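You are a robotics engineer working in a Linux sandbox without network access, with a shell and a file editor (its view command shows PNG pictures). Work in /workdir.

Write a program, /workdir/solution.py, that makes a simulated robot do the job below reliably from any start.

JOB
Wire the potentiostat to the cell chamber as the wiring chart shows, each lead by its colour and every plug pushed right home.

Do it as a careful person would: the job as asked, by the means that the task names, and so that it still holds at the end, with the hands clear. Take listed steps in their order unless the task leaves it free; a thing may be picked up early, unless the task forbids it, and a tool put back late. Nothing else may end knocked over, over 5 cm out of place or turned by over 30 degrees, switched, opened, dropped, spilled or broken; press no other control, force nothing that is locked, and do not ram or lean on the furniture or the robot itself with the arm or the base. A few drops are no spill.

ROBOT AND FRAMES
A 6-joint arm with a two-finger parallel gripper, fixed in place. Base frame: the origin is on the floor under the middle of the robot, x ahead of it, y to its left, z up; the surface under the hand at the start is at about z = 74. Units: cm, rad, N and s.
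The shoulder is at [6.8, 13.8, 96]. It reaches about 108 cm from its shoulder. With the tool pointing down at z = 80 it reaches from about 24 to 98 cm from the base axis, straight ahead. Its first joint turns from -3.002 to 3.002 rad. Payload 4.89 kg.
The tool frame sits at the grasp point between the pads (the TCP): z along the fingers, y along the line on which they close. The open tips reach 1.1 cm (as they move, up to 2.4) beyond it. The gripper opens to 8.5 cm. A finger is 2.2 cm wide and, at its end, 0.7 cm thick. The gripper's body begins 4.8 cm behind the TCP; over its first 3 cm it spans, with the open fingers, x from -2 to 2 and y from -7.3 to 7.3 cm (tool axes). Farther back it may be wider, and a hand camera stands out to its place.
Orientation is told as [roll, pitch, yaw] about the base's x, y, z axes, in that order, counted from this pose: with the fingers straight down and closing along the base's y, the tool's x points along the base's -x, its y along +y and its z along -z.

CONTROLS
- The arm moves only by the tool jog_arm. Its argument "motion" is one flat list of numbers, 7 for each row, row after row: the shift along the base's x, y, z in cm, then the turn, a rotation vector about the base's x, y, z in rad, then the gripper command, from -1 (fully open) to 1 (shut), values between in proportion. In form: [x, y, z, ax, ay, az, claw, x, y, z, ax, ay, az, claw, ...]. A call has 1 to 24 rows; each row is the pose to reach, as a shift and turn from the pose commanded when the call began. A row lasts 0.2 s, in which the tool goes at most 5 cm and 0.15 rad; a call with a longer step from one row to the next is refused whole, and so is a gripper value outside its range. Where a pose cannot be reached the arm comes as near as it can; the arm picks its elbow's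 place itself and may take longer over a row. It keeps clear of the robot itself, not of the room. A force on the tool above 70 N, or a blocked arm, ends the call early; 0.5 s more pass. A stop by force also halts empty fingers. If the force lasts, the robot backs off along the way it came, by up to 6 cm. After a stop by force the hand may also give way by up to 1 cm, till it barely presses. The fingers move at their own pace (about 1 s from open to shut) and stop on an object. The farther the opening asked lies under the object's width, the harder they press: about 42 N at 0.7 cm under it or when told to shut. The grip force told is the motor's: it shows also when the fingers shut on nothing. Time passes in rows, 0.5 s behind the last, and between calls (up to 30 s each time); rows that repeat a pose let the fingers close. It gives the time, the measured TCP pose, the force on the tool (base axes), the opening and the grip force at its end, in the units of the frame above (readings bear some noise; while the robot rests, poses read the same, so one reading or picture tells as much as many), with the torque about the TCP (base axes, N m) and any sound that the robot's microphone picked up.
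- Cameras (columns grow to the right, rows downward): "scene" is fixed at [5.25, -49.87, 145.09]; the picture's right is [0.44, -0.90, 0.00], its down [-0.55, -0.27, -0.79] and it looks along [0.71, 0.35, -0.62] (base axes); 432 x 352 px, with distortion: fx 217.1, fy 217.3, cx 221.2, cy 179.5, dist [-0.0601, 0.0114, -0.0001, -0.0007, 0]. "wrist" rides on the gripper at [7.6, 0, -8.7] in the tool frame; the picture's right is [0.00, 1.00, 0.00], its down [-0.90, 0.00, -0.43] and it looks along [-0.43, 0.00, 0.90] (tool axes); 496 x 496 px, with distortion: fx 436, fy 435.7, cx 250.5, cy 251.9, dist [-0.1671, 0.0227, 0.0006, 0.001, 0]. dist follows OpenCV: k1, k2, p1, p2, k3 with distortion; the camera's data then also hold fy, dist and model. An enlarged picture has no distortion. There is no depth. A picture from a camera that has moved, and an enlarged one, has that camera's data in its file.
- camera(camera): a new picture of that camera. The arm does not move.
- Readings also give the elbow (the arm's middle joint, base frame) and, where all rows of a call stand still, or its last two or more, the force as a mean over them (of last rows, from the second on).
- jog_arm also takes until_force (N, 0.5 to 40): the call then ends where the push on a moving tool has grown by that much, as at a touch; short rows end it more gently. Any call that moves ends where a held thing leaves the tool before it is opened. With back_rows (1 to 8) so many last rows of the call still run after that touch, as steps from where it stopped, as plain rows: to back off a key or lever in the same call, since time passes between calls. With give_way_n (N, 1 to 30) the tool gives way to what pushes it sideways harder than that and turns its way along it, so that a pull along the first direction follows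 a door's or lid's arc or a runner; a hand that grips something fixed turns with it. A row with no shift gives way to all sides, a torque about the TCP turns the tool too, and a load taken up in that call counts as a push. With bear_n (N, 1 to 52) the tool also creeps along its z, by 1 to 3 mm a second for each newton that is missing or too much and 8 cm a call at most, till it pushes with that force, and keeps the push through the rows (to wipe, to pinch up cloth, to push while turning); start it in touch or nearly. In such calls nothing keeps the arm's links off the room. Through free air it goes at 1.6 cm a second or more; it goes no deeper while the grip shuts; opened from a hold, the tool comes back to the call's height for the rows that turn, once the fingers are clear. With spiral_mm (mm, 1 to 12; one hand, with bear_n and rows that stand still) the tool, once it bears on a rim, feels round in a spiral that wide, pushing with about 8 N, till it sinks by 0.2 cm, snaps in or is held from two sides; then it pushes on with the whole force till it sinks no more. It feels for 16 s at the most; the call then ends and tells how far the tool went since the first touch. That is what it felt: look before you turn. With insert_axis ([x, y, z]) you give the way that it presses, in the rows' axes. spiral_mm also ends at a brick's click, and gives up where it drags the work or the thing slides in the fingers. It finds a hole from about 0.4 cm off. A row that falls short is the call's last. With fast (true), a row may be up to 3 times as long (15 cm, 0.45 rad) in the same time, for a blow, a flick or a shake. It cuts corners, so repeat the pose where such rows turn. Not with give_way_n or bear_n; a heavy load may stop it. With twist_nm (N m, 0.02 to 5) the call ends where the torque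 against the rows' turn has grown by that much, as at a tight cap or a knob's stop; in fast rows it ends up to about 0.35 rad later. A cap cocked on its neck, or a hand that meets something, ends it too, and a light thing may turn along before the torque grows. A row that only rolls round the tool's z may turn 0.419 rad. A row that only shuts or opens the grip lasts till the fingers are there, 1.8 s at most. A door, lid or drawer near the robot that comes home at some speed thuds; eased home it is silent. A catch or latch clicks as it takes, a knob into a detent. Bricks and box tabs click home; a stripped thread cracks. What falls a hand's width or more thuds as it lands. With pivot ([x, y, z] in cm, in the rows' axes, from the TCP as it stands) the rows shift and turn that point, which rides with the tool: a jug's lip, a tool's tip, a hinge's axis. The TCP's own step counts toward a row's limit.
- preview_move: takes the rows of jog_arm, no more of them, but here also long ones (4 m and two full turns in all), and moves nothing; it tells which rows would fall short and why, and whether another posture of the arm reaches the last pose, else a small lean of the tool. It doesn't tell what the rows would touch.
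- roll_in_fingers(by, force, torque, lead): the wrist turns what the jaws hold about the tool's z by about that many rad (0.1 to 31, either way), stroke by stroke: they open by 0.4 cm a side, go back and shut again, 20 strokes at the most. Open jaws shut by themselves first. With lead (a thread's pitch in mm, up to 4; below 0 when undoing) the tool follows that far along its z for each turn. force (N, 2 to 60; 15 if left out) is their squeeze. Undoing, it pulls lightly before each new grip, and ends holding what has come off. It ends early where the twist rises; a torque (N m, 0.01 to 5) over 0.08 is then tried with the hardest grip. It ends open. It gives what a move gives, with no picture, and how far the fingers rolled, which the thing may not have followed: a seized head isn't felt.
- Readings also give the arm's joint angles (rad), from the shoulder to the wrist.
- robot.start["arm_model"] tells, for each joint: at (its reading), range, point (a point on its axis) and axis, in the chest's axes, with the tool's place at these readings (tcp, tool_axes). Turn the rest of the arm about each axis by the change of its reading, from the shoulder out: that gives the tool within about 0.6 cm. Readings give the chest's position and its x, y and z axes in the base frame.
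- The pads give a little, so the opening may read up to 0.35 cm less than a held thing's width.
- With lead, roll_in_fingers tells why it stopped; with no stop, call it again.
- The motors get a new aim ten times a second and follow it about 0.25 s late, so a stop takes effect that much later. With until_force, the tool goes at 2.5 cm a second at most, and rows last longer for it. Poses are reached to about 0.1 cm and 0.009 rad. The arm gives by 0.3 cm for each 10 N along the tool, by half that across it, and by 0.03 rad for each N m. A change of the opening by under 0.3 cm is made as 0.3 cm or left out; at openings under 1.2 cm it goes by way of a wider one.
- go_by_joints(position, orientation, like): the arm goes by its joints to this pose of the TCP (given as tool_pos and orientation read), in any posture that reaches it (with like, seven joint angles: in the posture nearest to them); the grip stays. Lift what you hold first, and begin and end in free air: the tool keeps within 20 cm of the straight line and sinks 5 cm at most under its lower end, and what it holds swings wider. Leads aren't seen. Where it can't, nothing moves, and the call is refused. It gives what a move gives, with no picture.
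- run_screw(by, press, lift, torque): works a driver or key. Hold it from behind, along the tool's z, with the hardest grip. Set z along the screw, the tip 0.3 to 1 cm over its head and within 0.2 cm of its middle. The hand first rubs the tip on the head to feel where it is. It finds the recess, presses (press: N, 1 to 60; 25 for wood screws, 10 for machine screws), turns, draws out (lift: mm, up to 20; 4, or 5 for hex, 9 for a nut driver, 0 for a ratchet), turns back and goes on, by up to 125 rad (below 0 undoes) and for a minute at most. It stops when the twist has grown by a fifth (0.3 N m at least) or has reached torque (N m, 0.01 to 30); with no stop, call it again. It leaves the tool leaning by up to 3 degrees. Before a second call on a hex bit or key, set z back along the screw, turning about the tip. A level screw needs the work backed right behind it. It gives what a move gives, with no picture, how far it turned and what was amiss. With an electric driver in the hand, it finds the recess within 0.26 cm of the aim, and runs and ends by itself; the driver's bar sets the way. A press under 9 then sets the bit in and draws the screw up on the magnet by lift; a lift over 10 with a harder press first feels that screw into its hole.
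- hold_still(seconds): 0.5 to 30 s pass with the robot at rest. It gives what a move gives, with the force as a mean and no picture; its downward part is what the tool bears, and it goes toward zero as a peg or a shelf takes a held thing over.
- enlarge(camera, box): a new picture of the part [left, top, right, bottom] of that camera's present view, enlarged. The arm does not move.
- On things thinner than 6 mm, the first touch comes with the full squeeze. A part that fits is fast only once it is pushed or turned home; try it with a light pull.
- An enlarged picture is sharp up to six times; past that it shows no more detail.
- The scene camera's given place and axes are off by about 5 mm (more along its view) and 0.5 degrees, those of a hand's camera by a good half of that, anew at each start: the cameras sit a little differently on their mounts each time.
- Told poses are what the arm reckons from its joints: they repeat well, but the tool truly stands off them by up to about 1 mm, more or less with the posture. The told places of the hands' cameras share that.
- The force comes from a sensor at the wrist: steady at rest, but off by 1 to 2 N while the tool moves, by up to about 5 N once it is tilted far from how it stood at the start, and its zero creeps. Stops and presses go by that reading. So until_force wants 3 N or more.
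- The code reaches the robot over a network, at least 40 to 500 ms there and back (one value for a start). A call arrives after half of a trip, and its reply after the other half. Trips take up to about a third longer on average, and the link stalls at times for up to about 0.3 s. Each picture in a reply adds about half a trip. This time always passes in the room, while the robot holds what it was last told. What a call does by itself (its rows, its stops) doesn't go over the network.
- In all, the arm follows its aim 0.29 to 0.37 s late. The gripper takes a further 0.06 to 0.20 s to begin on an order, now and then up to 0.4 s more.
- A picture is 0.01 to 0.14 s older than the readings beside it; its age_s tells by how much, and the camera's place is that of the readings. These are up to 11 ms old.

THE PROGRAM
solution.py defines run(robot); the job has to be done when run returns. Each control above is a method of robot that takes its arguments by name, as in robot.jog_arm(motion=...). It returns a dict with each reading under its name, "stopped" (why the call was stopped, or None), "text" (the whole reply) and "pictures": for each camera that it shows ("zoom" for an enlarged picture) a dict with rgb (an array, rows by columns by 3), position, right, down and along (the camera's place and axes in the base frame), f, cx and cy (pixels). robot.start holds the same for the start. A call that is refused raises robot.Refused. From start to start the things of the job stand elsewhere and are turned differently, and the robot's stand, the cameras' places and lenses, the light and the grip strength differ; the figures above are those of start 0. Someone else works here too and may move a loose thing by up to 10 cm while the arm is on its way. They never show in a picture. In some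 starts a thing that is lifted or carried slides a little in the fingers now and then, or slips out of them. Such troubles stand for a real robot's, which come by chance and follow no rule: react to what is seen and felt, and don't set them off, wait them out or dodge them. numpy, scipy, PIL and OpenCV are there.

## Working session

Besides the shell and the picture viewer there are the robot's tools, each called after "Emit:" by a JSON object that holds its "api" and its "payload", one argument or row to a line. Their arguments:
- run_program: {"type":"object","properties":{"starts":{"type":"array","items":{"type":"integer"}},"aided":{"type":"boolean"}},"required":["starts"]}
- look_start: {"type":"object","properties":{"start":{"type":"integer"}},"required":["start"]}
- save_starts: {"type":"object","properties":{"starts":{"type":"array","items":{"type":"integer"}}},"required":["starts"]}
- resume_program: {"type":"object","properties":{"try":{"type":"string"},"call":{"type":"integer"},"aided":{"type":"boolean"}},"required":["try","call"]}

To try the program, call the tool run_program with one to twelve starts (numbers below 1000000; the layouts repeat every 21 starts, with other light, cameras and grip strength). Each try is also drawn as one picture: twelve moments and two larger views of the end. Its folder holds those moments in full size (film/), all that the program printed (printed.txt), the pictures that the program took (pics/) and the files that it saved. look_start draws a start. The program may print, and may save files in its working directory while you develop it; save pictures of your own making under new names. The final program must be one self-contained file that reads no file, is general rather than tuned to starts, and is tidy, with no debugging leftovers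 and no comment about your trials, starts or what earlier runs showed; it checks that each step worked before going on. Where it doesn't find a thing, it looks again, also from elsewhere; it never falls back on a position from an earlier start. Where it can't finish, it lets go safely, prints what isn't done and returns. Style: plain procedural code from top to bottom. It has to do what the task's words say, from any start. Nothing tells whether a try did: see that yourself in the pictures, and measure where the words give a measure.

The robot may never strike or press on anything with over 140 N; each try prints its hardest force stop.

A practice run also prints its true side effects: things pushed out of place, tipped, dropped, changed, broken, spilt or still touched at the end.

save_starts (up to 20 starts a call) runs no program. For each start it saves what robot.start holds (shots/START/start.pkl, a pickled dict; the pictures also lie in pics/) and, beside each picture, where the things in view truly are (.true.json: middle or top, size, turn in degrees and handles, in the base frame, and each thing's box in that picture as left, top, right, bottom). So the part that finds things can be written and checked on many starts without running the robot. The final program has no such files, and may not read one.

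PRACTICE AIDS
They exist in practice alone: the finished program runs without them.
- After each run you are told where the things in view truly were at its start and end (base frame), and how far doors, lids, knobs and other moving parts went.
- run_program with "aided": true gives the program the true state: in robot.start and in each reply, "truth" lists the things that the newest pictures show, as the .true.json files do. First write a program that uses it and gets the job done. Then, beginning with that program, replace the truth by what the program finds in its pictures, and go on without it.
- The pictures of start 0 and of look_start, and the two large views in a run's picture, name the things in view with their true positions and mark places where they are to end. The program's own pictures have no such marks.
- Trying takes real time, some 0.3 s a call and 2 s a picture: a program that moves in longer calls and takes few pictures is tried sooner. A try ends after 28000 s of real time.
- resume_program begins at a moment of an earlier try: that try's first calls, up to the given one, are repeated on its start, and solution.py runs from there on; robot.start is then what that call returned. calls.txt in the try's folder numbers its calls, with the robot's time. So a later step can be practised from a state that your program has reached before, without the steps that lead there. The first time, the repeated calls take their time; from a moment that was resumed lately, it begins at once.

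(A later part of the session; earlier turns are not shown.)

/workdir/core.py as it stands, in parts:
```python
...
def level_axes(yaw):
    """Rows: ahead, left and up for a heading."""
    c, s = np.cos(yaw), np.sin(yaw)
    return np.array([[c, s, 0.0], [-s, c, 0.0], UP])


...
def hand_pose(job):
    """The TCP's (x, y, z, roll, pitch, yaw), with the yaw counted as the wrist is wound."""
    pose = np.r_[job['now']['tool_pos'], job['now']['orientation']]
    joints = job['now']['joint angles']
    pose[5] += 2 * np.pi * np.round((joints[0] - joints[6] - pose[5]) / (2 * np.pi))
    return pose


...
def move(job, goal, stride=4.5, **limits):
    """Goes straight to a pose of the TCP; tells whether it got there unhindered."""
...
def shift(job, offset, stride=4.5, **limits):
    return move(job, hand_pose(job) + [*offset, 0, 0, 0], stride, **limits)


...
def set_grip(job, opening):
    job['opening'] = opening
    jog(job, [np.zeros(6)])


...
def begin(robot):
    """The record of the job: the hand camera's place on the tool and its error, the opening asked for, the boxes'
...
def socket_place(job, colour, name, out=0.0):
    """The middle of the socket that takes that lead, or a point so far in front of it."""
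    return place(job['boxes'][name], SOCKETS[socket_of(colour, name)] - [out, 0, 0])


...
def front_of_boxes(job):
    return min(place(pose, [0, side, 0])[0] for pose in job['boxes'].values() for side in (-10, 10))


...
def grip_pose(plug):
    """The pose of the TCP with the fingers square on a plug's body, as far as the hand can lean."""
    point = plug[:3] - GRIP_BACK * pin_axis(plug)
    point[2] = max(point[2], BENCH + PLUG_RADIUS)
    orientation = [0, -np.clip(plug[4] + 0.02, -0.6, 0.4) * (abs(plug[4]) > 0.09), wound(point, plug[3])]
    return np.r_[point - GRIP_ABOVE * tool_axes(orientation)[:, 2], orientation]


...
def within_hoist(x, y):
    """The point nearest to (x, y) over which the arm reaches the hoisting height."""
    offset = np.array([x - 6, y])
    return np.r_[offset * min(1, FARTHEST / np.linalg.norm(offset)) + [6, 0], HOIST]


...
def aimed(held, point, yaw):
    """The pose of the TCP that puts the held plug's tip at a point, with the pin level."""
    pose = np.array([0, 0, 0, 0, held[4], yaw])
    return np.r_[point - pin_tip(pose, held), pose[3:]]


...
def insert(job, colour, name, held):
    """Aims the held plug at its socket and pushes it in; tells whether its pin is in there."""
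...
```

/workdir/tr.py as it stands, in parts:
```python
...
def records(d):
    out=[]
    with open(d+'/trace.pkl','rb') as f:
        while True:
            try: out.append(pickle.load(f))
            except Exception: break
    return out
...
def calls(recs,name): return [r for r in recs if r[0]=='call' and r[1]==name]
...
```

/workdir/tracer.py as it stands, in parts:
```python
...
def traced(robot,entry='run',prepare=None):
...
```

View /workdir/tmp/m.png

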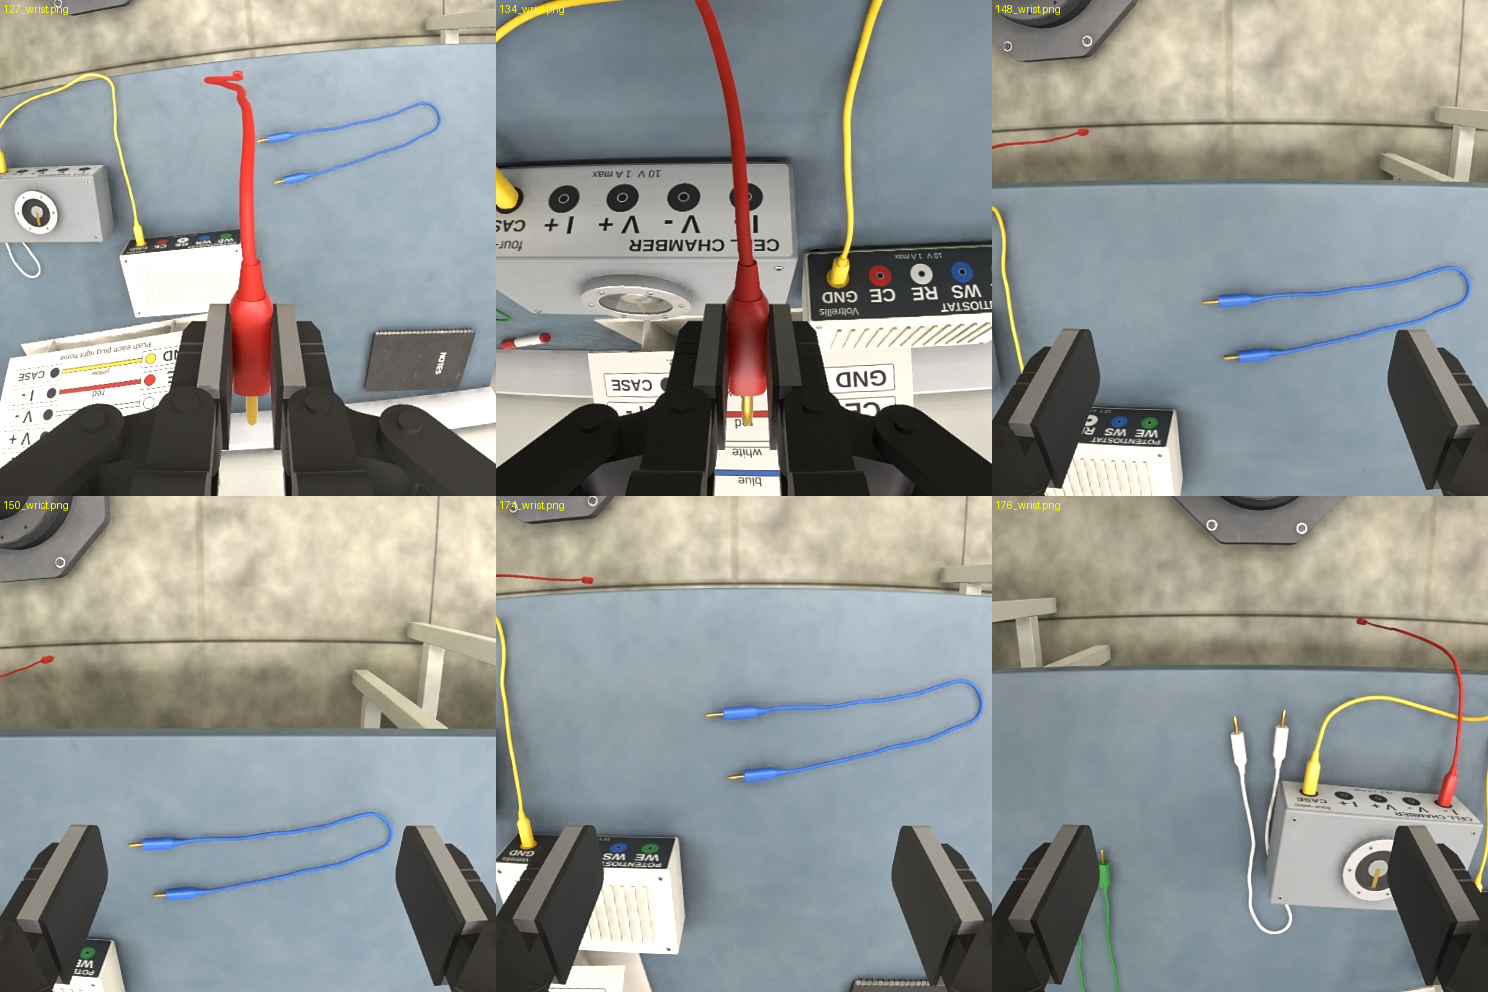

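```bash
cd /workdir && cat > solution.py <<'EOF'
import numpy as np
def run(robot):
    print({k:robot.start.get(k) for k in('tool_pos','orientation','clock')})
    r=robot.camera(camera='scene')
    print([ (t['name'],t['centre']) for t in r.get('truth',[]) if 'red' in t['name']])
    r=robot.camera(camera='wrist')
    print([ (t['name'],t['centre']) for t in r.get('truth',[]) if 'red' in t['name']])
EOF
cat land.py | head -50
```

```text
import sys,numpy as np,tr,core
for d in sys.argv[1:]:
    recs=tr.records(d); F=tr.calls(recs,'find_plugs'); C=tr.calls(recs,'clutter')
    for r in tr.calls(recs,'landing_spot'):
        f=[x for x in F if x[2]>r[3]]; job=r[4][0]
        if not f or not f[0][5]: print(d,'none'); continue
        p=f[0][5][0][0]; g=core.grip_pose(p); c=[x for x in C if x[2]>=f[0][3]][1][5]
        print(d[-7:],r[4][1][:3],'edge %.0f front %.0f'%(job['edge'],core.front_of_boxes(job)),'socket',np.round(r[4][2][:2]),'spot',np.round(r[5][:2]),'grip-spot',np.round(g[:2]-r[5][:2],1),'yaw %.1f clutter %.2f'%(p[3],c))
```

Emit:
{"api": "resume_program", "payload": {
  "try": "runs/018_start60",
  "call": 105,
  "aided": true
}}

```text
start 60: the program ran to its end; ended at 239 s after 2 calls; force stops 0; side effects: ps red lead a is still touched; picture: runs/019_start60/film.png
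truly, at the start (base frame, cm): yellow lead middle [73.8, 57.4, 74.4]; yellow plug middle [61.6, 66.8, 74.6], turned -116.0 degrees; yellow plug middle [59.2, 62.6, 74.6], turned -117.0 degrees; blue lead middle [75.7, 58.4, 74.3]; blue plug middle [60.8, 57.1, 74.6], turned -83.0 degrees; blue plug middle [61.1, 53.0, 74.6], turned -83.0 degrees; red lead middle [78.6, 51.1, 74.4]; red plug middle [64.1, 48.5, 74.6], turned -70.0 degrees; red plug middle [64.3, 43.9, 74.6], turned -69.0 degrees; white lead middle [63.4, -0.4, 74.2]; white plug middle [48.0, -0.2, 74.6], turned -83.0 degrees; white plug middle [48.6, -4.6, 74.6], turned -83.0 degrees; green lead middle [79.3, -23.4, 74.2]; green plug middle [64.3, -20.2, 74.6], turned -94.0 degrees; green plug middle [64.0, -24.6, 74.6], turned -94.0 degrees; cell chamber middle [60.2, 17.6, 77.9], turned -96.0 degrees
truly, at the end (base frame, cm): yellow lead middle [48.0, 17.1, 75.6]; yellow plug middle [67.7, 23.3, 77.0], turned -98.0 degrees; yellow plug middle [52.4, 2.6, 77.0], turned 84.0 degrees; blue lead middle [54.8, 62.8, 74.2]; blue plug middle [53.8, 46.8, 74.6], turned 5.0 degrees; blue plug middle [60.7, 48.9, 74.6], turned 7.0 degrees; red lead middle [40.6, 42.8, 102.4]; red plug middle [50.1, 43.0, 123.1], turned 84.0 degrees; red plug middle [41.6, 43.8, 76.5], turned -103.0 degrees; white lead middle [63.3, -1.5, 74.2]; white plug middle [47.9, -0.2, 74.6], turned -94.0 degrees; white plug middle [48.6, -4.6, 74.6], turned -83.0 degrees; green lead middle [79.3, -23.4, 74.2]
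{'tool_pos': [49.05, 43.13, 125.0], 'orientation': [0.0, 0.0, -0.105], 'clock': 238.9}
[('red lead', [40.7, 42.6, 102.4]), ('red plug', [50.1, 43.0, 123.1])]
[('red lead', [40.6, 42.7, 102.4]), ('red plug', [50.1, 43.0, 123.1]), ('red plug', [41.7, 43.8, 76.5])]
```

Emit:
{"api": "resume_program", "payload": {
  "try": "runs/018_start60",
  "call": 106,
  "aided": true
}}

```text
start 60: the program ran to its end; ended at 243 s after 2 calls; force stops 0; side effects: ps red lead a is still touched; picture: runs/020_start60/film.png
truly, at the start (base frame, cm): yellow lead middle [73.8, 57.4, 74.4]; yellow plug middle [61.6, 66.8, 74.6], turned -116.0 degrees; yellow plug middle [59.2, 62.6, 74.6], turned -117.0 degrees; blue lead middle [75.7, 58.4, 74.3]; blue plug middle [60.8, 57.1, 74.6], turned -83.0 degrees; blue plug middle [61.1, 53.0, 74.6], turned -83.0 degrees; red lead middle [78.6, 51.1, 74.4]; red plug middle [64.1, 48.5, 74.6], turned -70.0 degrees; red plug middle [64.3, 43.9, 74.6], turned -69.0 degrees; white lead middle [63.4, -0.4, 74.2]; white plug middle [48.0, -0.2, 74.6], turned -83.0 degrees; white plug middle [48.6, -4.6, 74.6], turned -83.0 degrees; green lead middle [79.3, -23.4, 74.2]; green plug middle [64.3, -20.2, 74.6], turned -94.0 degrees; green plug middle [64.0, -24.6, 74.6], turned -94.0 degrees; cell chamber middle [60.2, 17.6, 77.9], turned -96.0 degrees
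truly, at the end (base frame, cm): yellow lead middle [48.0, 17.1, 75.6]; yellow plug middle [67.7, 23.3, 77.0], turned -98.0 degrees; yellow plug middle [52.4, 2.6, 77.0], turned 84.0 degrees; blue lead middle [54.8, 62.8, 74.2]; blue plug middle [53.8, 46.8, 74.6], turned 5.0 degrees; blue plug middle [60.7, 48.9, 74.6], turned 7.0 degrees; red lead middle [38.7, 23.8, 92.5]; red plug middle [46.0, 17.7, 112.7], turned 85.0 degrees; red plug middle [41.5, 40.9, 74.8], turned -105.0 degrees; white lead middle [63.3, -1.5, 74.2]; white plug middle [47.9, -0.2, 74.6], turned -94.0 degrees; white plug middle [48.6, -4.6, 74.6], turned -83.0 degrees; green lead middle [79.3, -23.4, 74.2]; green plug middle [64.3, -20.2, 74.6], turned -94.0 degrees; cell chamber middle [59.4, 9.1, 77.9], turned -96.0 degrees
{'tool_pos': [44.98, 17.76, 114.53], 'orientation': [-0.002, 0.0, -0.098], 'clock': 242.7}
[('red lead', [38.7, 23.8, 92.5]), ('red plug', [46.0, 17.7, 112.7]), ('red plug', [41.5, 40.9, 74.8])]
[('red lead', [38.7, 23.8, 92.5]), ('red plug', [46.0, 17.7, 112.7]), ('red plug', [41.5, 40.9, 74.8])]
```

Emit:
{"api": "resume_program", "payload": {
  "try": "runs/018_start60",
  "call": 107,
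  "aided": true
}}

```text
start 60: the program ran to its end; ended at 246 s after 2 calls; force stops 0; side effects: ps red lead a is still touched; picture: runs/021_start60/film.png
truly, at the start (base frame, cm): yellow lead middle [73.8, 57.4, 74.4]; yellow plug middle [61.6, 66.8, 74.6], turned -116.0 degrees; yellow plug middle [59.2, 62.6, 74.6], turned -117.0 degrees; blue lead middle [75.7, 58.4, 74.3]; blue plug middle [60.8, 57.1, 74.6], turned -83.0 degrees; blue plug middle [61.1, 53.0, 74.6], turned -83.0 degrees; red lead middle [78.6, 51.1, 74.4]; red plug middle [64.1, 48.5, 74.6], turned -70.0 degrees; red plug middle [64.3, 43.9, 74.6], turned -69.0 degrees; white lead middle [63.4, -0.4, 74.2]; white plug middle [48.0, -0.2, 74.6], turned -83.0 degrees; white plug middle [48.6, -4.6, 74.6], turned -83.0 degrees; green lead middle [79.3, -23.4, 74.2]; green plug middle [64.3, -20.2, 74.6], turned -94.0 degrees; green plug middle [64.0, -24.6, 74.6], turned -94.0 degrees; cell chamber middle [60.2, 17.6, 77.9], turned -96.0 degrees
truly, at the end (base frame, cm): yellow lead middle [48.0, 17.1, 75.6]; yellow plug middle [52.4, 2.6, 77.0], turned 84.0 degrees; blue lead middle [54.8, 62.8, 74.2]; blue plug middle [53.8, 46.8, 74.6], turned 5.0 degrees; blue plug middle [60.7, 48.9, 74.6], turned 7.0 degrees; red lead middle [38.9, 9.4, 66.3]; red plug middle [46.0, 17.7, 87.0], turned 84.0 degrees; red plug middle [38.5, -1.8, 41.5], turned -90.0 degrees; white lead middle [63.3, -1.5, 74.2]; white plug middle [47.9, -0.2, 74.6], turned -94.0 degrees; white plug middle [48.6, -4.6, 74.6], turned -83.0 degrees; cell chamber middle [59.4, 9.1, 77.9], turned -96.0 degrees; potentiostat middle [74.5, 30.5, 77.6], turned -90.0 degrees
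{'tool_pos': [45.0, 17.79, 88.67], 'orientation': [0.002, -0.003, -0.103], 'clock': 246.0}
[('red lead', [39.2, 15.4, 64.4]), ('red plug', [46.0, 17.7, 87.0]), ('red plug', [38.9, 12.5, 37.2])]
[('red lead', [39.1, 10.4, 65.8]), ('red plug', [46.0, 17.7, 87.0]), ('red plug', [38.5, 0.2, 40.5])]
```

```bash
cd /workdir && cat tr.py && cat > land.py <<'EOF'
import sys,numpy as np,tr,core
for d in sys.argv[1:]:
    recs=tr.records(d); F=tr.calls(recs,'find_plugs'); L=tr.calls(recs,'lay_out')
    for r in tr.calls(recs,'clear_spot'):
        l=[x for x in L if x[2]<=r[2]<=x[3]]
        if not l: continue
        f=[x for x in F if x[2]>r[3]]; job=r[4][0]
        if not f or not f[0][5]: print(d,'none'); continue
        p=f[0][5][0][0]; g=core.grip_pose(p); name=l[0][4][2]; yaw=job['boxes'][name][2]
        want=r[5][:2]+5.5*core.level_axes(yaw)[0,:2]; got=core.within_hoist(*want)[:2]
        s=core.socket_place(job,r[4][1],name)
        print(d[-7:],r[4][1][:3],'edge %.0f lane %.0f'%(job['edge'],core.front_of_boxes(job)-job['edge']),'socket',np.round(s[:2]),'spot',np.round(r[5][:2]),'cut %.1f'%np.linalg.norm(want-got),'plug-tcp',np.round(g[:2]-got,1),'from edge %.1f'%(g[0]-job['edge']),'yaw %.1f'%p[3])
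EOF
python3 land.py runs/017* runs/014*
```

```text
import pickle, numpy as np, glob, importlib
from dev import load
import core
def records(d):
    out=[]
    with open(d+'/trace.pkl','rb') as f:
        while True:
            try: out.append(pickle.load(f))
            except Exception: break
    return out
def truths(recs): return {r[1]:r[2] for r in recs if r[0]=='pic'}
def calls(recs,name): return [r for r in recs if r[0]=='call' and r[1]==name]
import functools
@functools.lru_cache(None)
def picmap(d):
    fs=[f for f in glob.glob(f'{d}/pics/*.png') if int(f.split('/')[-1].split('_')[0])>0]
    fs.sort(key=lambda f:int(f.split('/')[-1].split('_')[0]))
    ns=[r[1] for r in records(d) if r[0]=='pic']
    return dict(zip(ns,fs[len(fs)-len(ns):])) if len(fs)>=len(ns) else dict(zip(ns,fs))
def picfile(d,n): return picmap(d).get(n)
def revive(d,v):
    p=load(picfile(d,v['n'])); w=dict(v); w['rgb']=p['rgb']; w['log']=core.make_view(p,np.zeros(6))['log']; return w
def true_plug(truth,colour,near):
    c=[t for t in truth or [] if t['name']==colour+' plug']
    if not c: return None
    t=min(c,key=lambda t:np.linalg.norm(np.array(t['centre'])-near[:3]))
    return t if np.linalg.norm(np.array(t['centre'])-near[:3])<4 else None
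start42 yel edge 36 lane 26 socket [ 63. -14.] spot [47. 17.] cut 0.0 plug-tcp [-10.3  -3.9] from edge 6.6 yaw 1.6
start42 red edge 36 lane 26 socket [64.  1.] spot [49. 33.] cut 0.0 plug-tcp [-7.1 -5.5] from edge 11.4 yaw 1.7
start42 whi edge 36 lane 26 socket [68. 17.] spot [ 49. -15.] cut 0.0 plug-tcp [-5.4  5.1] from edge 13.3 yaw -1.7
start42 blu edge 36 lane 26 socket [63. -6.] spot [49. 26.] cut 0.0 plug-tcp [-7.  -4.4] from edge 11.7 yaw 1.5
start42 gre edge 36 lane 26 socket [67. 24.] spot [ 46. -10.] cut 0.0 plug-tcp [-6.3  7.1] from edge 9.6 yaw -1.6
start43 yel edge 36 lane 26 socket [65. -4.] spot [49. 28.] cut 0.0 plug-tcp [-7.2 -3.5] from edge 11.2 yaw 1.6
start43 red edge 36 lane 26 socket [68. 11.] spot [49. 41.] cut 1.6 plug-tcp [-5.2 -2.3] from edge 11.6 yaw 1.4
start43 whi edge 36 lane 26 socket [65. 26.] spot [ 52. -16.] cut 0.0 plug-tcp [-6.8  1.2] from edge 14.5 yaw -1.6
start43 blu edge 36 lane 26 socket [66.  3.] spot [49. 35.] cut 0.0 plug-tcp [-8.4 -2.6] from edge 10.0 yaw 1.6
start43 gre edge 36 lane 26 socket [63. 33.] spot [47. -5.] cut 0.0 plug-tcp [-6.5 -1.4] from edge 9.4 yaw -1.2
start44 yel edge 31 lane 26 socket [58. -3.] spot [43. 25.] cut 0.0 plug-tcp [-6.5 -2.7] from edge 10.1 yaw 1.4
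start44 red edge 31 lane 26 socket [62. 10.] spot [44. 42.] cut 0.0 plug-tcp [-4.6 -1.6] from edge 13.4 yaw 1.5
start44 whi edge 31 lane 26 socket [63. 26.] spot [44. -6.] cut 0.0 plug-tcp [-7.5  3.3] from edge 10.8 yaw -1.7
start44 blu edge 31 lane 26 socket [60.  3.] spot [44. 35.] cut 0.0 plug-tcp [-9.4 -1.5] from edge 8.6 yaw 1.6
start44 gre edge 31 lane 26 socket [62. 33.] spot [41. -3.] cut 0.0 plug-tcp [-4.4  5.5] from edge 10.8 yaw -1.8
start45 yel edge 41 lane 28 socket [70. -9.] spot [54. 19.] cut 0.0 plug-tcp [-7.1 -5.4] from edge 11.0 yaw 1.6
start45 red edge 41 lane 28 socket [69.  5.] spot [56. 34.] cut 3.8 plug-tcp [-7.7 -4. ] from edge 8.9 yaw 1.6
start45 whi edge 41 lane 28 socket [72. 21.] spot [ 54. -12.] cut 0.0 plug-tcp [-7.8  3.6] from edge 10.7 yaw -1.7
start45 blu edge 41 lane 28 socket [69. -2.] spot [55. 30.] cut 1.3 plug-tcp [-7.5 -5.7] from edge 10.8 yaw 1.6
start45 gre edge 41 lane 28 socket [72. 28.] spot [ 51. -10.] cut 0.0 plug-tcp [-8.4  1.9] from edge 6.9 yaw -1.4
start48 yel edge 31 lane 25 socket [58. -9.] spot [40. 18.] cut 0.0 plug-tcp [-11.1  -4.5] from edge 3.2 yaw 1.7
start48 red edge 31 lane 25 socket [59.  6.] spot [44. 37.] cut 0.0 plug-tcp [-9.5 -3.3] from edge 8.6 yaw 1.6
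start48 whi edge 31 lane 25 socket [59. 22.] spot [ 44. -11.] cut 0.0 plug-tcp [-9.8  2.6] from edge 8.2 yaw -1.6
start48 blu edge 31 lane 25 socket [58. -2.] spot [44. 30.] cut 0.0 plug-tcp [-7.8 -5.4] from edge 10.5 yaw 1.5
start48 gre edge 31 lane 25 socket [57. 29.] spot [41. -6.] cut 0.0 plug-tcp [-8.7  1.6] from edge 6.1 yaw -1.6
start49 yel edge 40 lane 28 socket [ 68. -10.] spot [51. 19.] cut 0.0 plug-tcp [-8.6 -4.3] from edge 7.3 yaw 1.7
start49 red edge 40 lane 28 socket [68.  5.] spot [56. 31.] cut 2.7 plug-tcp [-8.9 -4.7] from edge 10.2 yaw 1.5
start49 whi edge 40 lane 28 socket [71. 19.] spot [ 54. -13.] cut 0.0 plug-tcp [-6.1  4.2] from edge 13.2 yaw -1.4
start49 blu edge 40 lane 28 socket [68. -2.] spot [54. 30.] cut 0.5 plug-tcp [-10.2  -4. ] from edge 8.9 yaw 1.6
start49 gre edge 40 lane 28 socket [70. 26.] spot [ 51. -12.] cut 0.0 plug-tcp [-7.   1.9] from edge 8.9 yaw -1.7
start51 yel edge 40 lane 24 socket [66. -9.] spot [53. 20.] cut 0.0 plug-tcp [-7.7 -5.1] from edge 10.2 yaw 1.5
start51 red edge 40 lane 24 socket [67.  5.] spot [52. 37.] cut 2.5 plug-tcp [-7.2 -5. ] from edge 8.2 yaw 1.6
start51 whi edge 40 lane 24 socket [66. 20.] spot [ 52. -13.] cut 0.0 plug-tcp [-5.5  1.6] from edge 11.6 yaw -1.5
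start51 blu edge 40 lane 24 socket [66. -2.] spot [52. 30.] cut 0.0 plug-tcp [-8.  -3.6] from edge 9.5 yaw 1.4
start51 gre edge 40 lane 24 socket [65. 27.] spot [ 50. -13.] cut 0.0 plug-tcp [-8.9  0.6] from edge 6.0 yaw -1.0
start53 yel edge 31 lane 24 socket [58. -4.] spot [41. 26.] cut 0.0 plug-tcp [-6.4 -2.8] from edge 8.8 yaw 1.6
start53 red edge 31 lane 24 socket [61. 10.] spot [43. 42.] cut 0.0 plug-tcp [-9.3 -2.6] from edge 8.3 yaw 1.8
start53 whi edge 31 lane 24 socket [57. 25.] spot [43. -7.] cut 0.0 plug-tcp [-6.1  1.8] from edge 11.5 yaw -1.3
start53 blu edge 31 lane 24 socket [60.  3.] spot [43. 35.] cut 0.0 plug-tcp [-9.5 -2.2] from edge 8.1 yaw 1.6
start53 gre edge 31 lane 24 socket [56. 32.] spot [42. -7.] cut 0.0 plug-tcp [-7.1  1.4] from edge 9.2 yaw -1.6
start54 yel edge 27 lane 21 socket [49. -2.] spot [37. 29.] cut 0.0 plug-tcp [-10.2  -0.8] from edge 4.9 yaw 1.6
start54 red edge 27 lane 21 socket [56. 11.] spot [37. 43.] cut 0.0 plug-tcp [-4.7 -0.5] from edge 10.8 yaw 1.5
start54 whi edge 27 lane 21 socket [56. 26.] spot [38. -7.] cut 0.0 plug-tcp [-7.9  4.9] from edge 8.8 yaw -1.7
start54 blu edge 27 lane 21 socket [52.  4.] spot [37. 36.] cut 0.0 plug-tcp [-4.1 -1.4] from edge 11.4 yaw 1.4
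start54 gre edge 27 lane 21 socket [56. 33.] spot [38. -4.] cut 0.0 plug-tcp [-7.7  3.8] from edge 9.4 yaw -1.6
start55 yel edge 36 lane 25 socket [61. -4.] spot [48. 28.] cut 0.0 plug-tcp [-7.6 -4.5] from edge 10.3 yaw 1.4
start55 red edge 36 lane 25 socket [63. 10.] spot [50. 36.] cut 0.0 plug-tcp [-6.2 -4.1] from edge 13.9 yaw 0.9
start55 whi edge 36 lane 25 socket [61. 25.] spot [48. -8.] cut 0.0 plug-tcp [-7.3  4.5] from edge 10.2 yaw -1.6
start55 blu edge 36 lane 25 socket [62.  3.] spot [48. 35.] cut 0.0 plug-tcp [-7.9 -4.2] from edge 10.0 yaw 1.6
start55 gre edge 36 lane 25 socket [62. 32.] spot [45. -6.] cut 0.0 plug-tcp [-7.4  1.9] from edge 7.5 yaw -1.8
start56 yel edge 32 lane 28 socket [ 60. -13.] spot [50. 26.] cut 0.0 plug-tcp [-6.9 -4.4] from edge 17.0 yaw 1.4
start56 red edge 32 lane 28 socket [61.  1.] spot [46. 33.] cut 0.0 plug-tcp [-7.1 -6.3] from edge 12.6 yaw 1.5
start56 whi edge 32 lane 28 socket [61. 17.] spot [ 46. -16.] cut 0.0 plug-tcp [-6.  5.] from edge 13.4 yaw -1.6
start56 blu edge 32 lane 28 socket [60. -6.] spot [46. 26.] cut 0.0 plug-tcp [-8.5 -3.4] from edge 11.2 yaw 1.6
start56 gre edge 32 lane 28 socket [60. 24.] spot [ 43. -12.] cut 0.0 plug-tcp [-6.4  2.7] from edge 10.0 yaw -1.7
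start57 yel edge 31 lane 18 socket [50. -8.] spot [39. 24.] cut 0.0 plug-tcp [-9.9 -0.9] from edge 3.3 yaw 1.4
start57 red edge 31 lane 18 socket [56.  5.] spot [39. 37.] cut 0.0 plug-tcp [-6.7 -1.9] from edge 6.6 yaw 1.7
start57 whi edge 31 lane 18 socket [61. 20.] spot [ 39. -12.] cut 0.0 plug-tcp [-4.4  4.8] from edge 9.3 yaw -1.9
start57 blu edge 31 lane 18 socket [53. -2.] spot [39. 30.] cut 0.0 plug-tcp [-4.  -1.2] from edge 9.1 yaw 1.3
start57 gre edge 31 lane 18 socket [60. 27.] spot [39. -7.] cut 0.0 plug-tcp [-4.6  4.2] from edge 8.9 yaw -1.6
start25 yel edge 26 lane 19 socket [46.  1.] spot [35. 33.] cut 0.0 plug-tcp [-7.5 -1.8] from edge 7.1 yaw 1.4
start25 red edge 26 lane 19 socket [50. 14.] spot [35. 46.] cut 0.0 plug-tcp [-6.2 -2.3] from edge 8.3 yaw 1.3
start25 whi edge 26 lane 19 socket [49. 30.] spot [38. -6.] cut 0.0 plug-tcp [-7.   2.3] from edge 10.7 yaw -1.4
start25 blu edge 26 lane 19 socket [48.  7.] spot [35. 39.] cut 0.0 plug-tcp [-7.2 -1.6] from edge 7.5 yaw 1.5
start25 gre edge 26 lane 19 socket [48. 37.] spot [38. -6.] cut 0.0 plug-tcp [-6.6  3.6] from edge 11.1 yaw -1.5
start37 yel edge 31 lane 21 socket [53.  2.] spot [41. 29.] cut 0.0 plug-tcp [-6.8 -2.4] from edge 8.8 yaw 1.1
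start37 red edge 31 lane 21 socket [58. 15.] spot [40. 45.] cut 0.0 plug-tcp [-3.3 -1.5] from edge 10.9 yaw 1.6
start37 whi edge 31 lane 21 socket [62. 30.] spot [41. -2.] cut 0.0 plug-tcp [-4.8  6. ] from edge 11.3 yaw -1.3
start37 blu edge 31 lane 21 socket [56.  8.] spot [41. 42.] cut 0.0 plug-tcp [-6.4 -3. ] from edge 8.9 yaw 1.3
start37 gre edge 31 lane 21 socket [61. 37.] spot [40.  3.] cut 0.0 plug-tcp [-6.   4.1] from edge 8.9 yaw -1.8
start38 yel edge 31 lane 28 socket [62.  1.] spot [45. 33.] cut 0.0 plug-tcp [-7.1 -6.7] from edge 12.4 yaw 1.6
start38 red edge 31 lane 28 socket [61. 16.] spot [45. 48.] cut 4.4 plug-tcp [ -0.8 -24.5] from edge 15.7 yaw 0.6
start38 red edge 31 lane 28 socket [63. 27.] spot [45. -5.] cut 0.0 plug-tcp [-2.3  3.6] from edge 17.0 yaw -1.8
start38 whi edge 31 lane 17 socket [55. 30.] spot [39. -2.] cut 0.0 plug-tcp [-2.1 -2. ] from edge 9.4 yaw -2.2
start38 blu edge 31 lane 17 socket [62.  9.] spot [39. 41.] cut 0.0 plug-tcp [-7.4 -4. ] from edge 6.1 yaw 1.7
start38 gre edge 31 lane 17 socket [50. 34.] spot [39.  2.] cut 0.0 plug-tcp [-3.1 23.3] from edge 8.4 yaw 1.5
start38 gre edge 31 lane 17 socket [62.  5.] spot [39. 37.] cut 0.0 plug-tcp [-4.1 -3.7] from edge 9.4 yaw 1.6
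start40 yel edge 26 lane 28 socket [54. -3.] spot [40. 20.] cut 0.0 plug-tcp [-8.  -6.5] from edge 11.1 yaw 1.6
start40 red edge 26 lane 28 socket [55. 11.] spot [40. 43.] cut 0.0 plug-tcp [-6.4 -6. ] from edge 12.9 yaw 1.3
start40 whi edge 26 lane 28 socket [56. 26.] spot [39. -7.] cut 0.0 plug-tcp [-6.8  3.1] from edge 11.9 yaw -1.6
start40 blu edge 26 lane 28 socket [54.  4.] spot [40. 36.] cut 0.0 plug-tcp [-7.5 -4.8] from edge 11.8 yaw 1.5
start40 gre edge 26 lane 28 socket [54. 33.] spot [38. -6.] cut 0.0 plug-tcp [-7.   1.6] from edge 10.2 yaw -1.4
```

```bash
cd /workdir && cat > solution.py <<'EOF'
import sys; sys.path.insert(0,'/workdir')
import numpy as np
from tracer import traced
def prep(core,robot,log):
    robot.start=robot.camera(camera='wrist')|{k:v for k,v in robot.start.items() if k!='pictures'}
    job=core.begin(robot)
    job['opening']=core.AJAR
    here=core.hand_pose(job)
    for z in (134,130,127.5,125):
      for ang in (-0.6,0.1,0.9):
        ok=[]
        for r in range(60,76):
            p=np.array([6+r*np.cos(ang),r*np.sin(ang),z])-here[:3]
            rep=robot.preview_move(motion=[*map(float,p),0,0,0,0.4])
            ok.append(rep['text'][:60])
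        print(z,ang,[60+i for i in range(1,len(ok)) if ok[i][:25]!=ok[i-1][:25]][:2],ok[0],'|',ok[-1])
    yaw=np.radians(-6.0); 
    job['boxes']['chamber']=np.r_[np.array([59.4,9.1])-5.5*core.level_axes(yaw)[0,:2],yaw]
    sock=core.socket_place(job,'red','chamber'); inward=core.level_axes(yaw)[0]
    held=np.array([core.GRIP_BACK,0,-core.GRIP_ABOVE,0,0])
    pose=core.aimed(held,sock+core.PIN*inward,yaw)
    core.move(job,np.r_[pose[:2],core.CARRY,pose[3:]]); core.move(job,pose,0.5,until_force=8); core.set_grip(job,core.SHUT)
    for k in range(12):
        core.shift(job,-0.25*inward,0.25)
    r=robot.camera(camera='wrist')
    core.shift(job,[0,0,8])
    r=robot.camera(camera='wrist')
def run(robot): traced(robot,prepare=prep)
EOF
```

```text
(no output)
```

Emit:
{"api": "resume_program", "payload": {
  "try": "runs/018_start60",
  "call": 119,
  "aided": true
}}

```text
start 60: the program ran to its end; ended at 312 s after 211 calls; force stops 0; side effects: ps red lead a is still touched; picture: runs/022_start60/film.png
truly, at the start (base frame, cm): yellow lead middle [73.8, 57.4, 74.4]; yellow plug middle [61.6, 66.8, 74.6], turned -116.0 degrees; yellow plug middle [59.2, 62.6, 74.6], turned -117.0 degrees; blue lead middle [75.7, 58.4, 74.3]; blue plug middle [60.8, 57.1, 74.6], turned -83.0 degrees; blue plug middle [61.1, 53.0, 74.6], turned -83.0 degrees; red lead middle [78.6, 51.1, 74.4]; red plug middle [64.1, 48.5, 74.6], turned -70.0 degrees; red plug middle [64.3, 43.9, 74.6], turned -69.0 degrees; white lead middle [63.4, -0.4, 74.2]; white plug middle [48.0, -0.2, 74.6], turned -83.0 degrees; white plug middle [48.6, -4.6, 74.6], turned -83.0 degrees; green lead middle [79.3, -23.4, 74.2]; green plug middle [64.3, -20.2, 74.6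], turned -94.0 degrees; green plug middle [64.0, -24.6, 74.6], turned -94.0 degrees; cell chamber middle [60.2, 17.6, 77.9], turned -96.0 degrees
truly, at the end (base frame, cm): yellow lead middle [48.4, 17.5, 75.6]; yellow plug middle [52.4, 2.6, 77.0], turned 84.0 degrees; blue lead middle [54.8, 62.8, 74.2]; blue plug middle [53.8, 46.8, 74.6], turned 5.0 degrees; blue plug middle [60.7, 48.9, 74.6], turned 7.0 degrees; red lead middle [41.7, 17.6, 63.4]; red plug middle [50.8, 17.3, 85.0], turned 84.0 degrees; white plug middle [47.9, -0.2, 74.6], turned -94.0 degrees; white plug middle [48.6, -4.6, 74.6], turned -83.0 degrees; cell chamber middle [59.4, 9.1, 77.9], turned -96.0 degrees; potentiostat middle [74.5, 30.5, 77.6], turned -90.0 degrees; wiring chart middle [95.4, 13.3, 90.2], turned -84.0 degrees
134 -0.6 [65] every row is in reach | would fall short: row 1 (row 1: joint 3 at its end (1 is at 
134 0.1 [65] every row is in reach | would fall short: row 1 (row 1: joint 3 at its end (1 is at 
134 0.9 [65] every row is in reach | would fall short: row 1 (row 1: joint 3 at its end (1 is at 
130 -0.6 [70] every row is in reach | would fall short: row 1 (row 1: joint 3 at its end (1 is at 
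130 0.1 [70] every row is in reach | would fall short: row 1 (row 1: joint 3 at its end (1 is at 
130 0.9 [70] every row is in reach | would fall short: row 1 (row 1: joint 3 at its end (1 is at 
127.5 -0.6 [72] every row is in reach | would fall short: row 1 (row 1: joint 3 at its end (1 is at 
127.5 0.1 [72] every row is in reach | would fall short: row 1 (row 1: joint 3 at its end (1 is at 
127.5 0.9 [72] every row is in reach | would fall short: row 1 (row 1: joint 3 at its end (1 is at 
125 -0.6 [74] every row is in reach | would fall short: row 1 (row 1: joint 3 at its end (1 is at 
125 0.1 [74] every row is in reach | would fall short: row 1 (row 1: joint 3 at its end (1 is at 
125 0.9 [74] every row is in reach | would fall short: row 1 (row 1: joint 3 at its end (1 is at
```

```bash
cd /workdir && grep '^#' runs/022_start60/log.txt | tail -22 | cut -c1-200; grep -n "18\b" runs/017_start42/log.txt | grep -i "snap" | head -5 | cut -c1-220
```

```text
#1 camera wrist 
#194 t291 1  [52.75, 17.04, 86.48] [0.002, 0.005, -0.102] F[-0.1, 0.2, 0.0] w2.52
#195 t295 15 {'until_force': '8'} [52.62, 17.03, 79.03] [-0.002, -0.002, -0.101] F[0.0, 0.0, 0.2] w2.52
#196 t296 1  [52.62, 17.04, 79.04] [-0.002, -0.004, -0.11] F[0.1, 0.6, -0.3] w1.25
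#197 t298 2  [52.61, 17.04, 79.03] [-0.001, -0.007, -0.11] F[6.1, 0.1, 0.0] w1.25
#198 t299 2  [52.47, 17.04, 79.02] [-0.001, -0.009, -0.11] F[7.5, 0.5, -0.3] w1.25
#199 t300 2  [51.96, 17.12, 79.04] [-0.002, -0.005, -0.11] F[1.9, 1.3, 0.1] w1.25
#200 t301 2  [51.73, 17.14, 79.03] [-0.002, -0.003, -0.11] F[2.5, 1.1, -0.4] w1.25
#201 t302 2  [51.35, 17.17, 79.03] [-0.003, -0.002, -0.112] F[-0.8, -0.2, 0.3] w1.25 HEARD pop
#202 t304 2  [51.12, 17.19, 79.03] [-0.002, -0.002, -0.11] F[-0.3, 0.4, -0.7] w1.25
#203 t305 2  [50.86, 17.21, 79.06] [-0.002, -0.002, -0.11] F[-0.2, 0.6, -0.5] w1.25
#204 t306 2  [50.62, 17.22, 79.01] [-0.002, -0.002, -0.11] F[-0.4, 0.3, -0.1] w1.25
#205 t307 2  [50.4, 17.24, 79.04] [-0.002, -0.002, -0.11] F[-0.2, 0.5, -0.7] w1.25
#206 t308 2  [50.22, 17.35, 79.01] [-0.002, -0.002, -0.11] F[-0.3, 0.0, -0.1] w1.25
#207 t309 2  [49.86, 17.33, 79.05] [-0.002, -0.003, -0.11] F[-0.4, -0.4, 0.2] w1.25
#208 t310 2  [49.66, 17.42, 79.01] [-0.002, -0.002, -0.11] F[-0.1, -0.3, -0.2] w1.25
#209 camera wrist 
#210 t312 2  [49.61, 17.39, 87.0] [-0.002, -0.002, -0.11] F[-0.5, 0.0, -1.1] w1.25
#211 camera wrist 
141:      #52 t109 10 {'until_force': '18'} [60.62, -13.41, 79.06] [0.002, 0.011, -0.125] F[-8.3, 0.2, -5.2] w1.24 HEARD snap
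196:      #77 t160 10 {'until_force': '18'} [66.19, 9.12, 79.04] [0.0, 0.005, 0.078] F[-15.5, -1.8, 3.1] w1.24 HEARD snap
267:      #111 t243 9 {'until_force': '18'} [62.46, 0.9, 79.08] [0.003, 0.003, -0.129] F[-9.9, 0.9, -2.0] w1.24 HEARD snap
322:      #136 t294 10 {'until_force': '18'} [65.97, 12.74, 79.01] [-0.004, 0.009, 0.082] F[-13.6, -2.7, 2.4] w1.24 HEARD snap
393:      #170 t380 11 {'until_force': '18'} [65.64, 16.31, 78.99] [-0.007, 0.024, 0.082] F[-15.0, -1.8, 3.3] w1.24 HEARD snap
```

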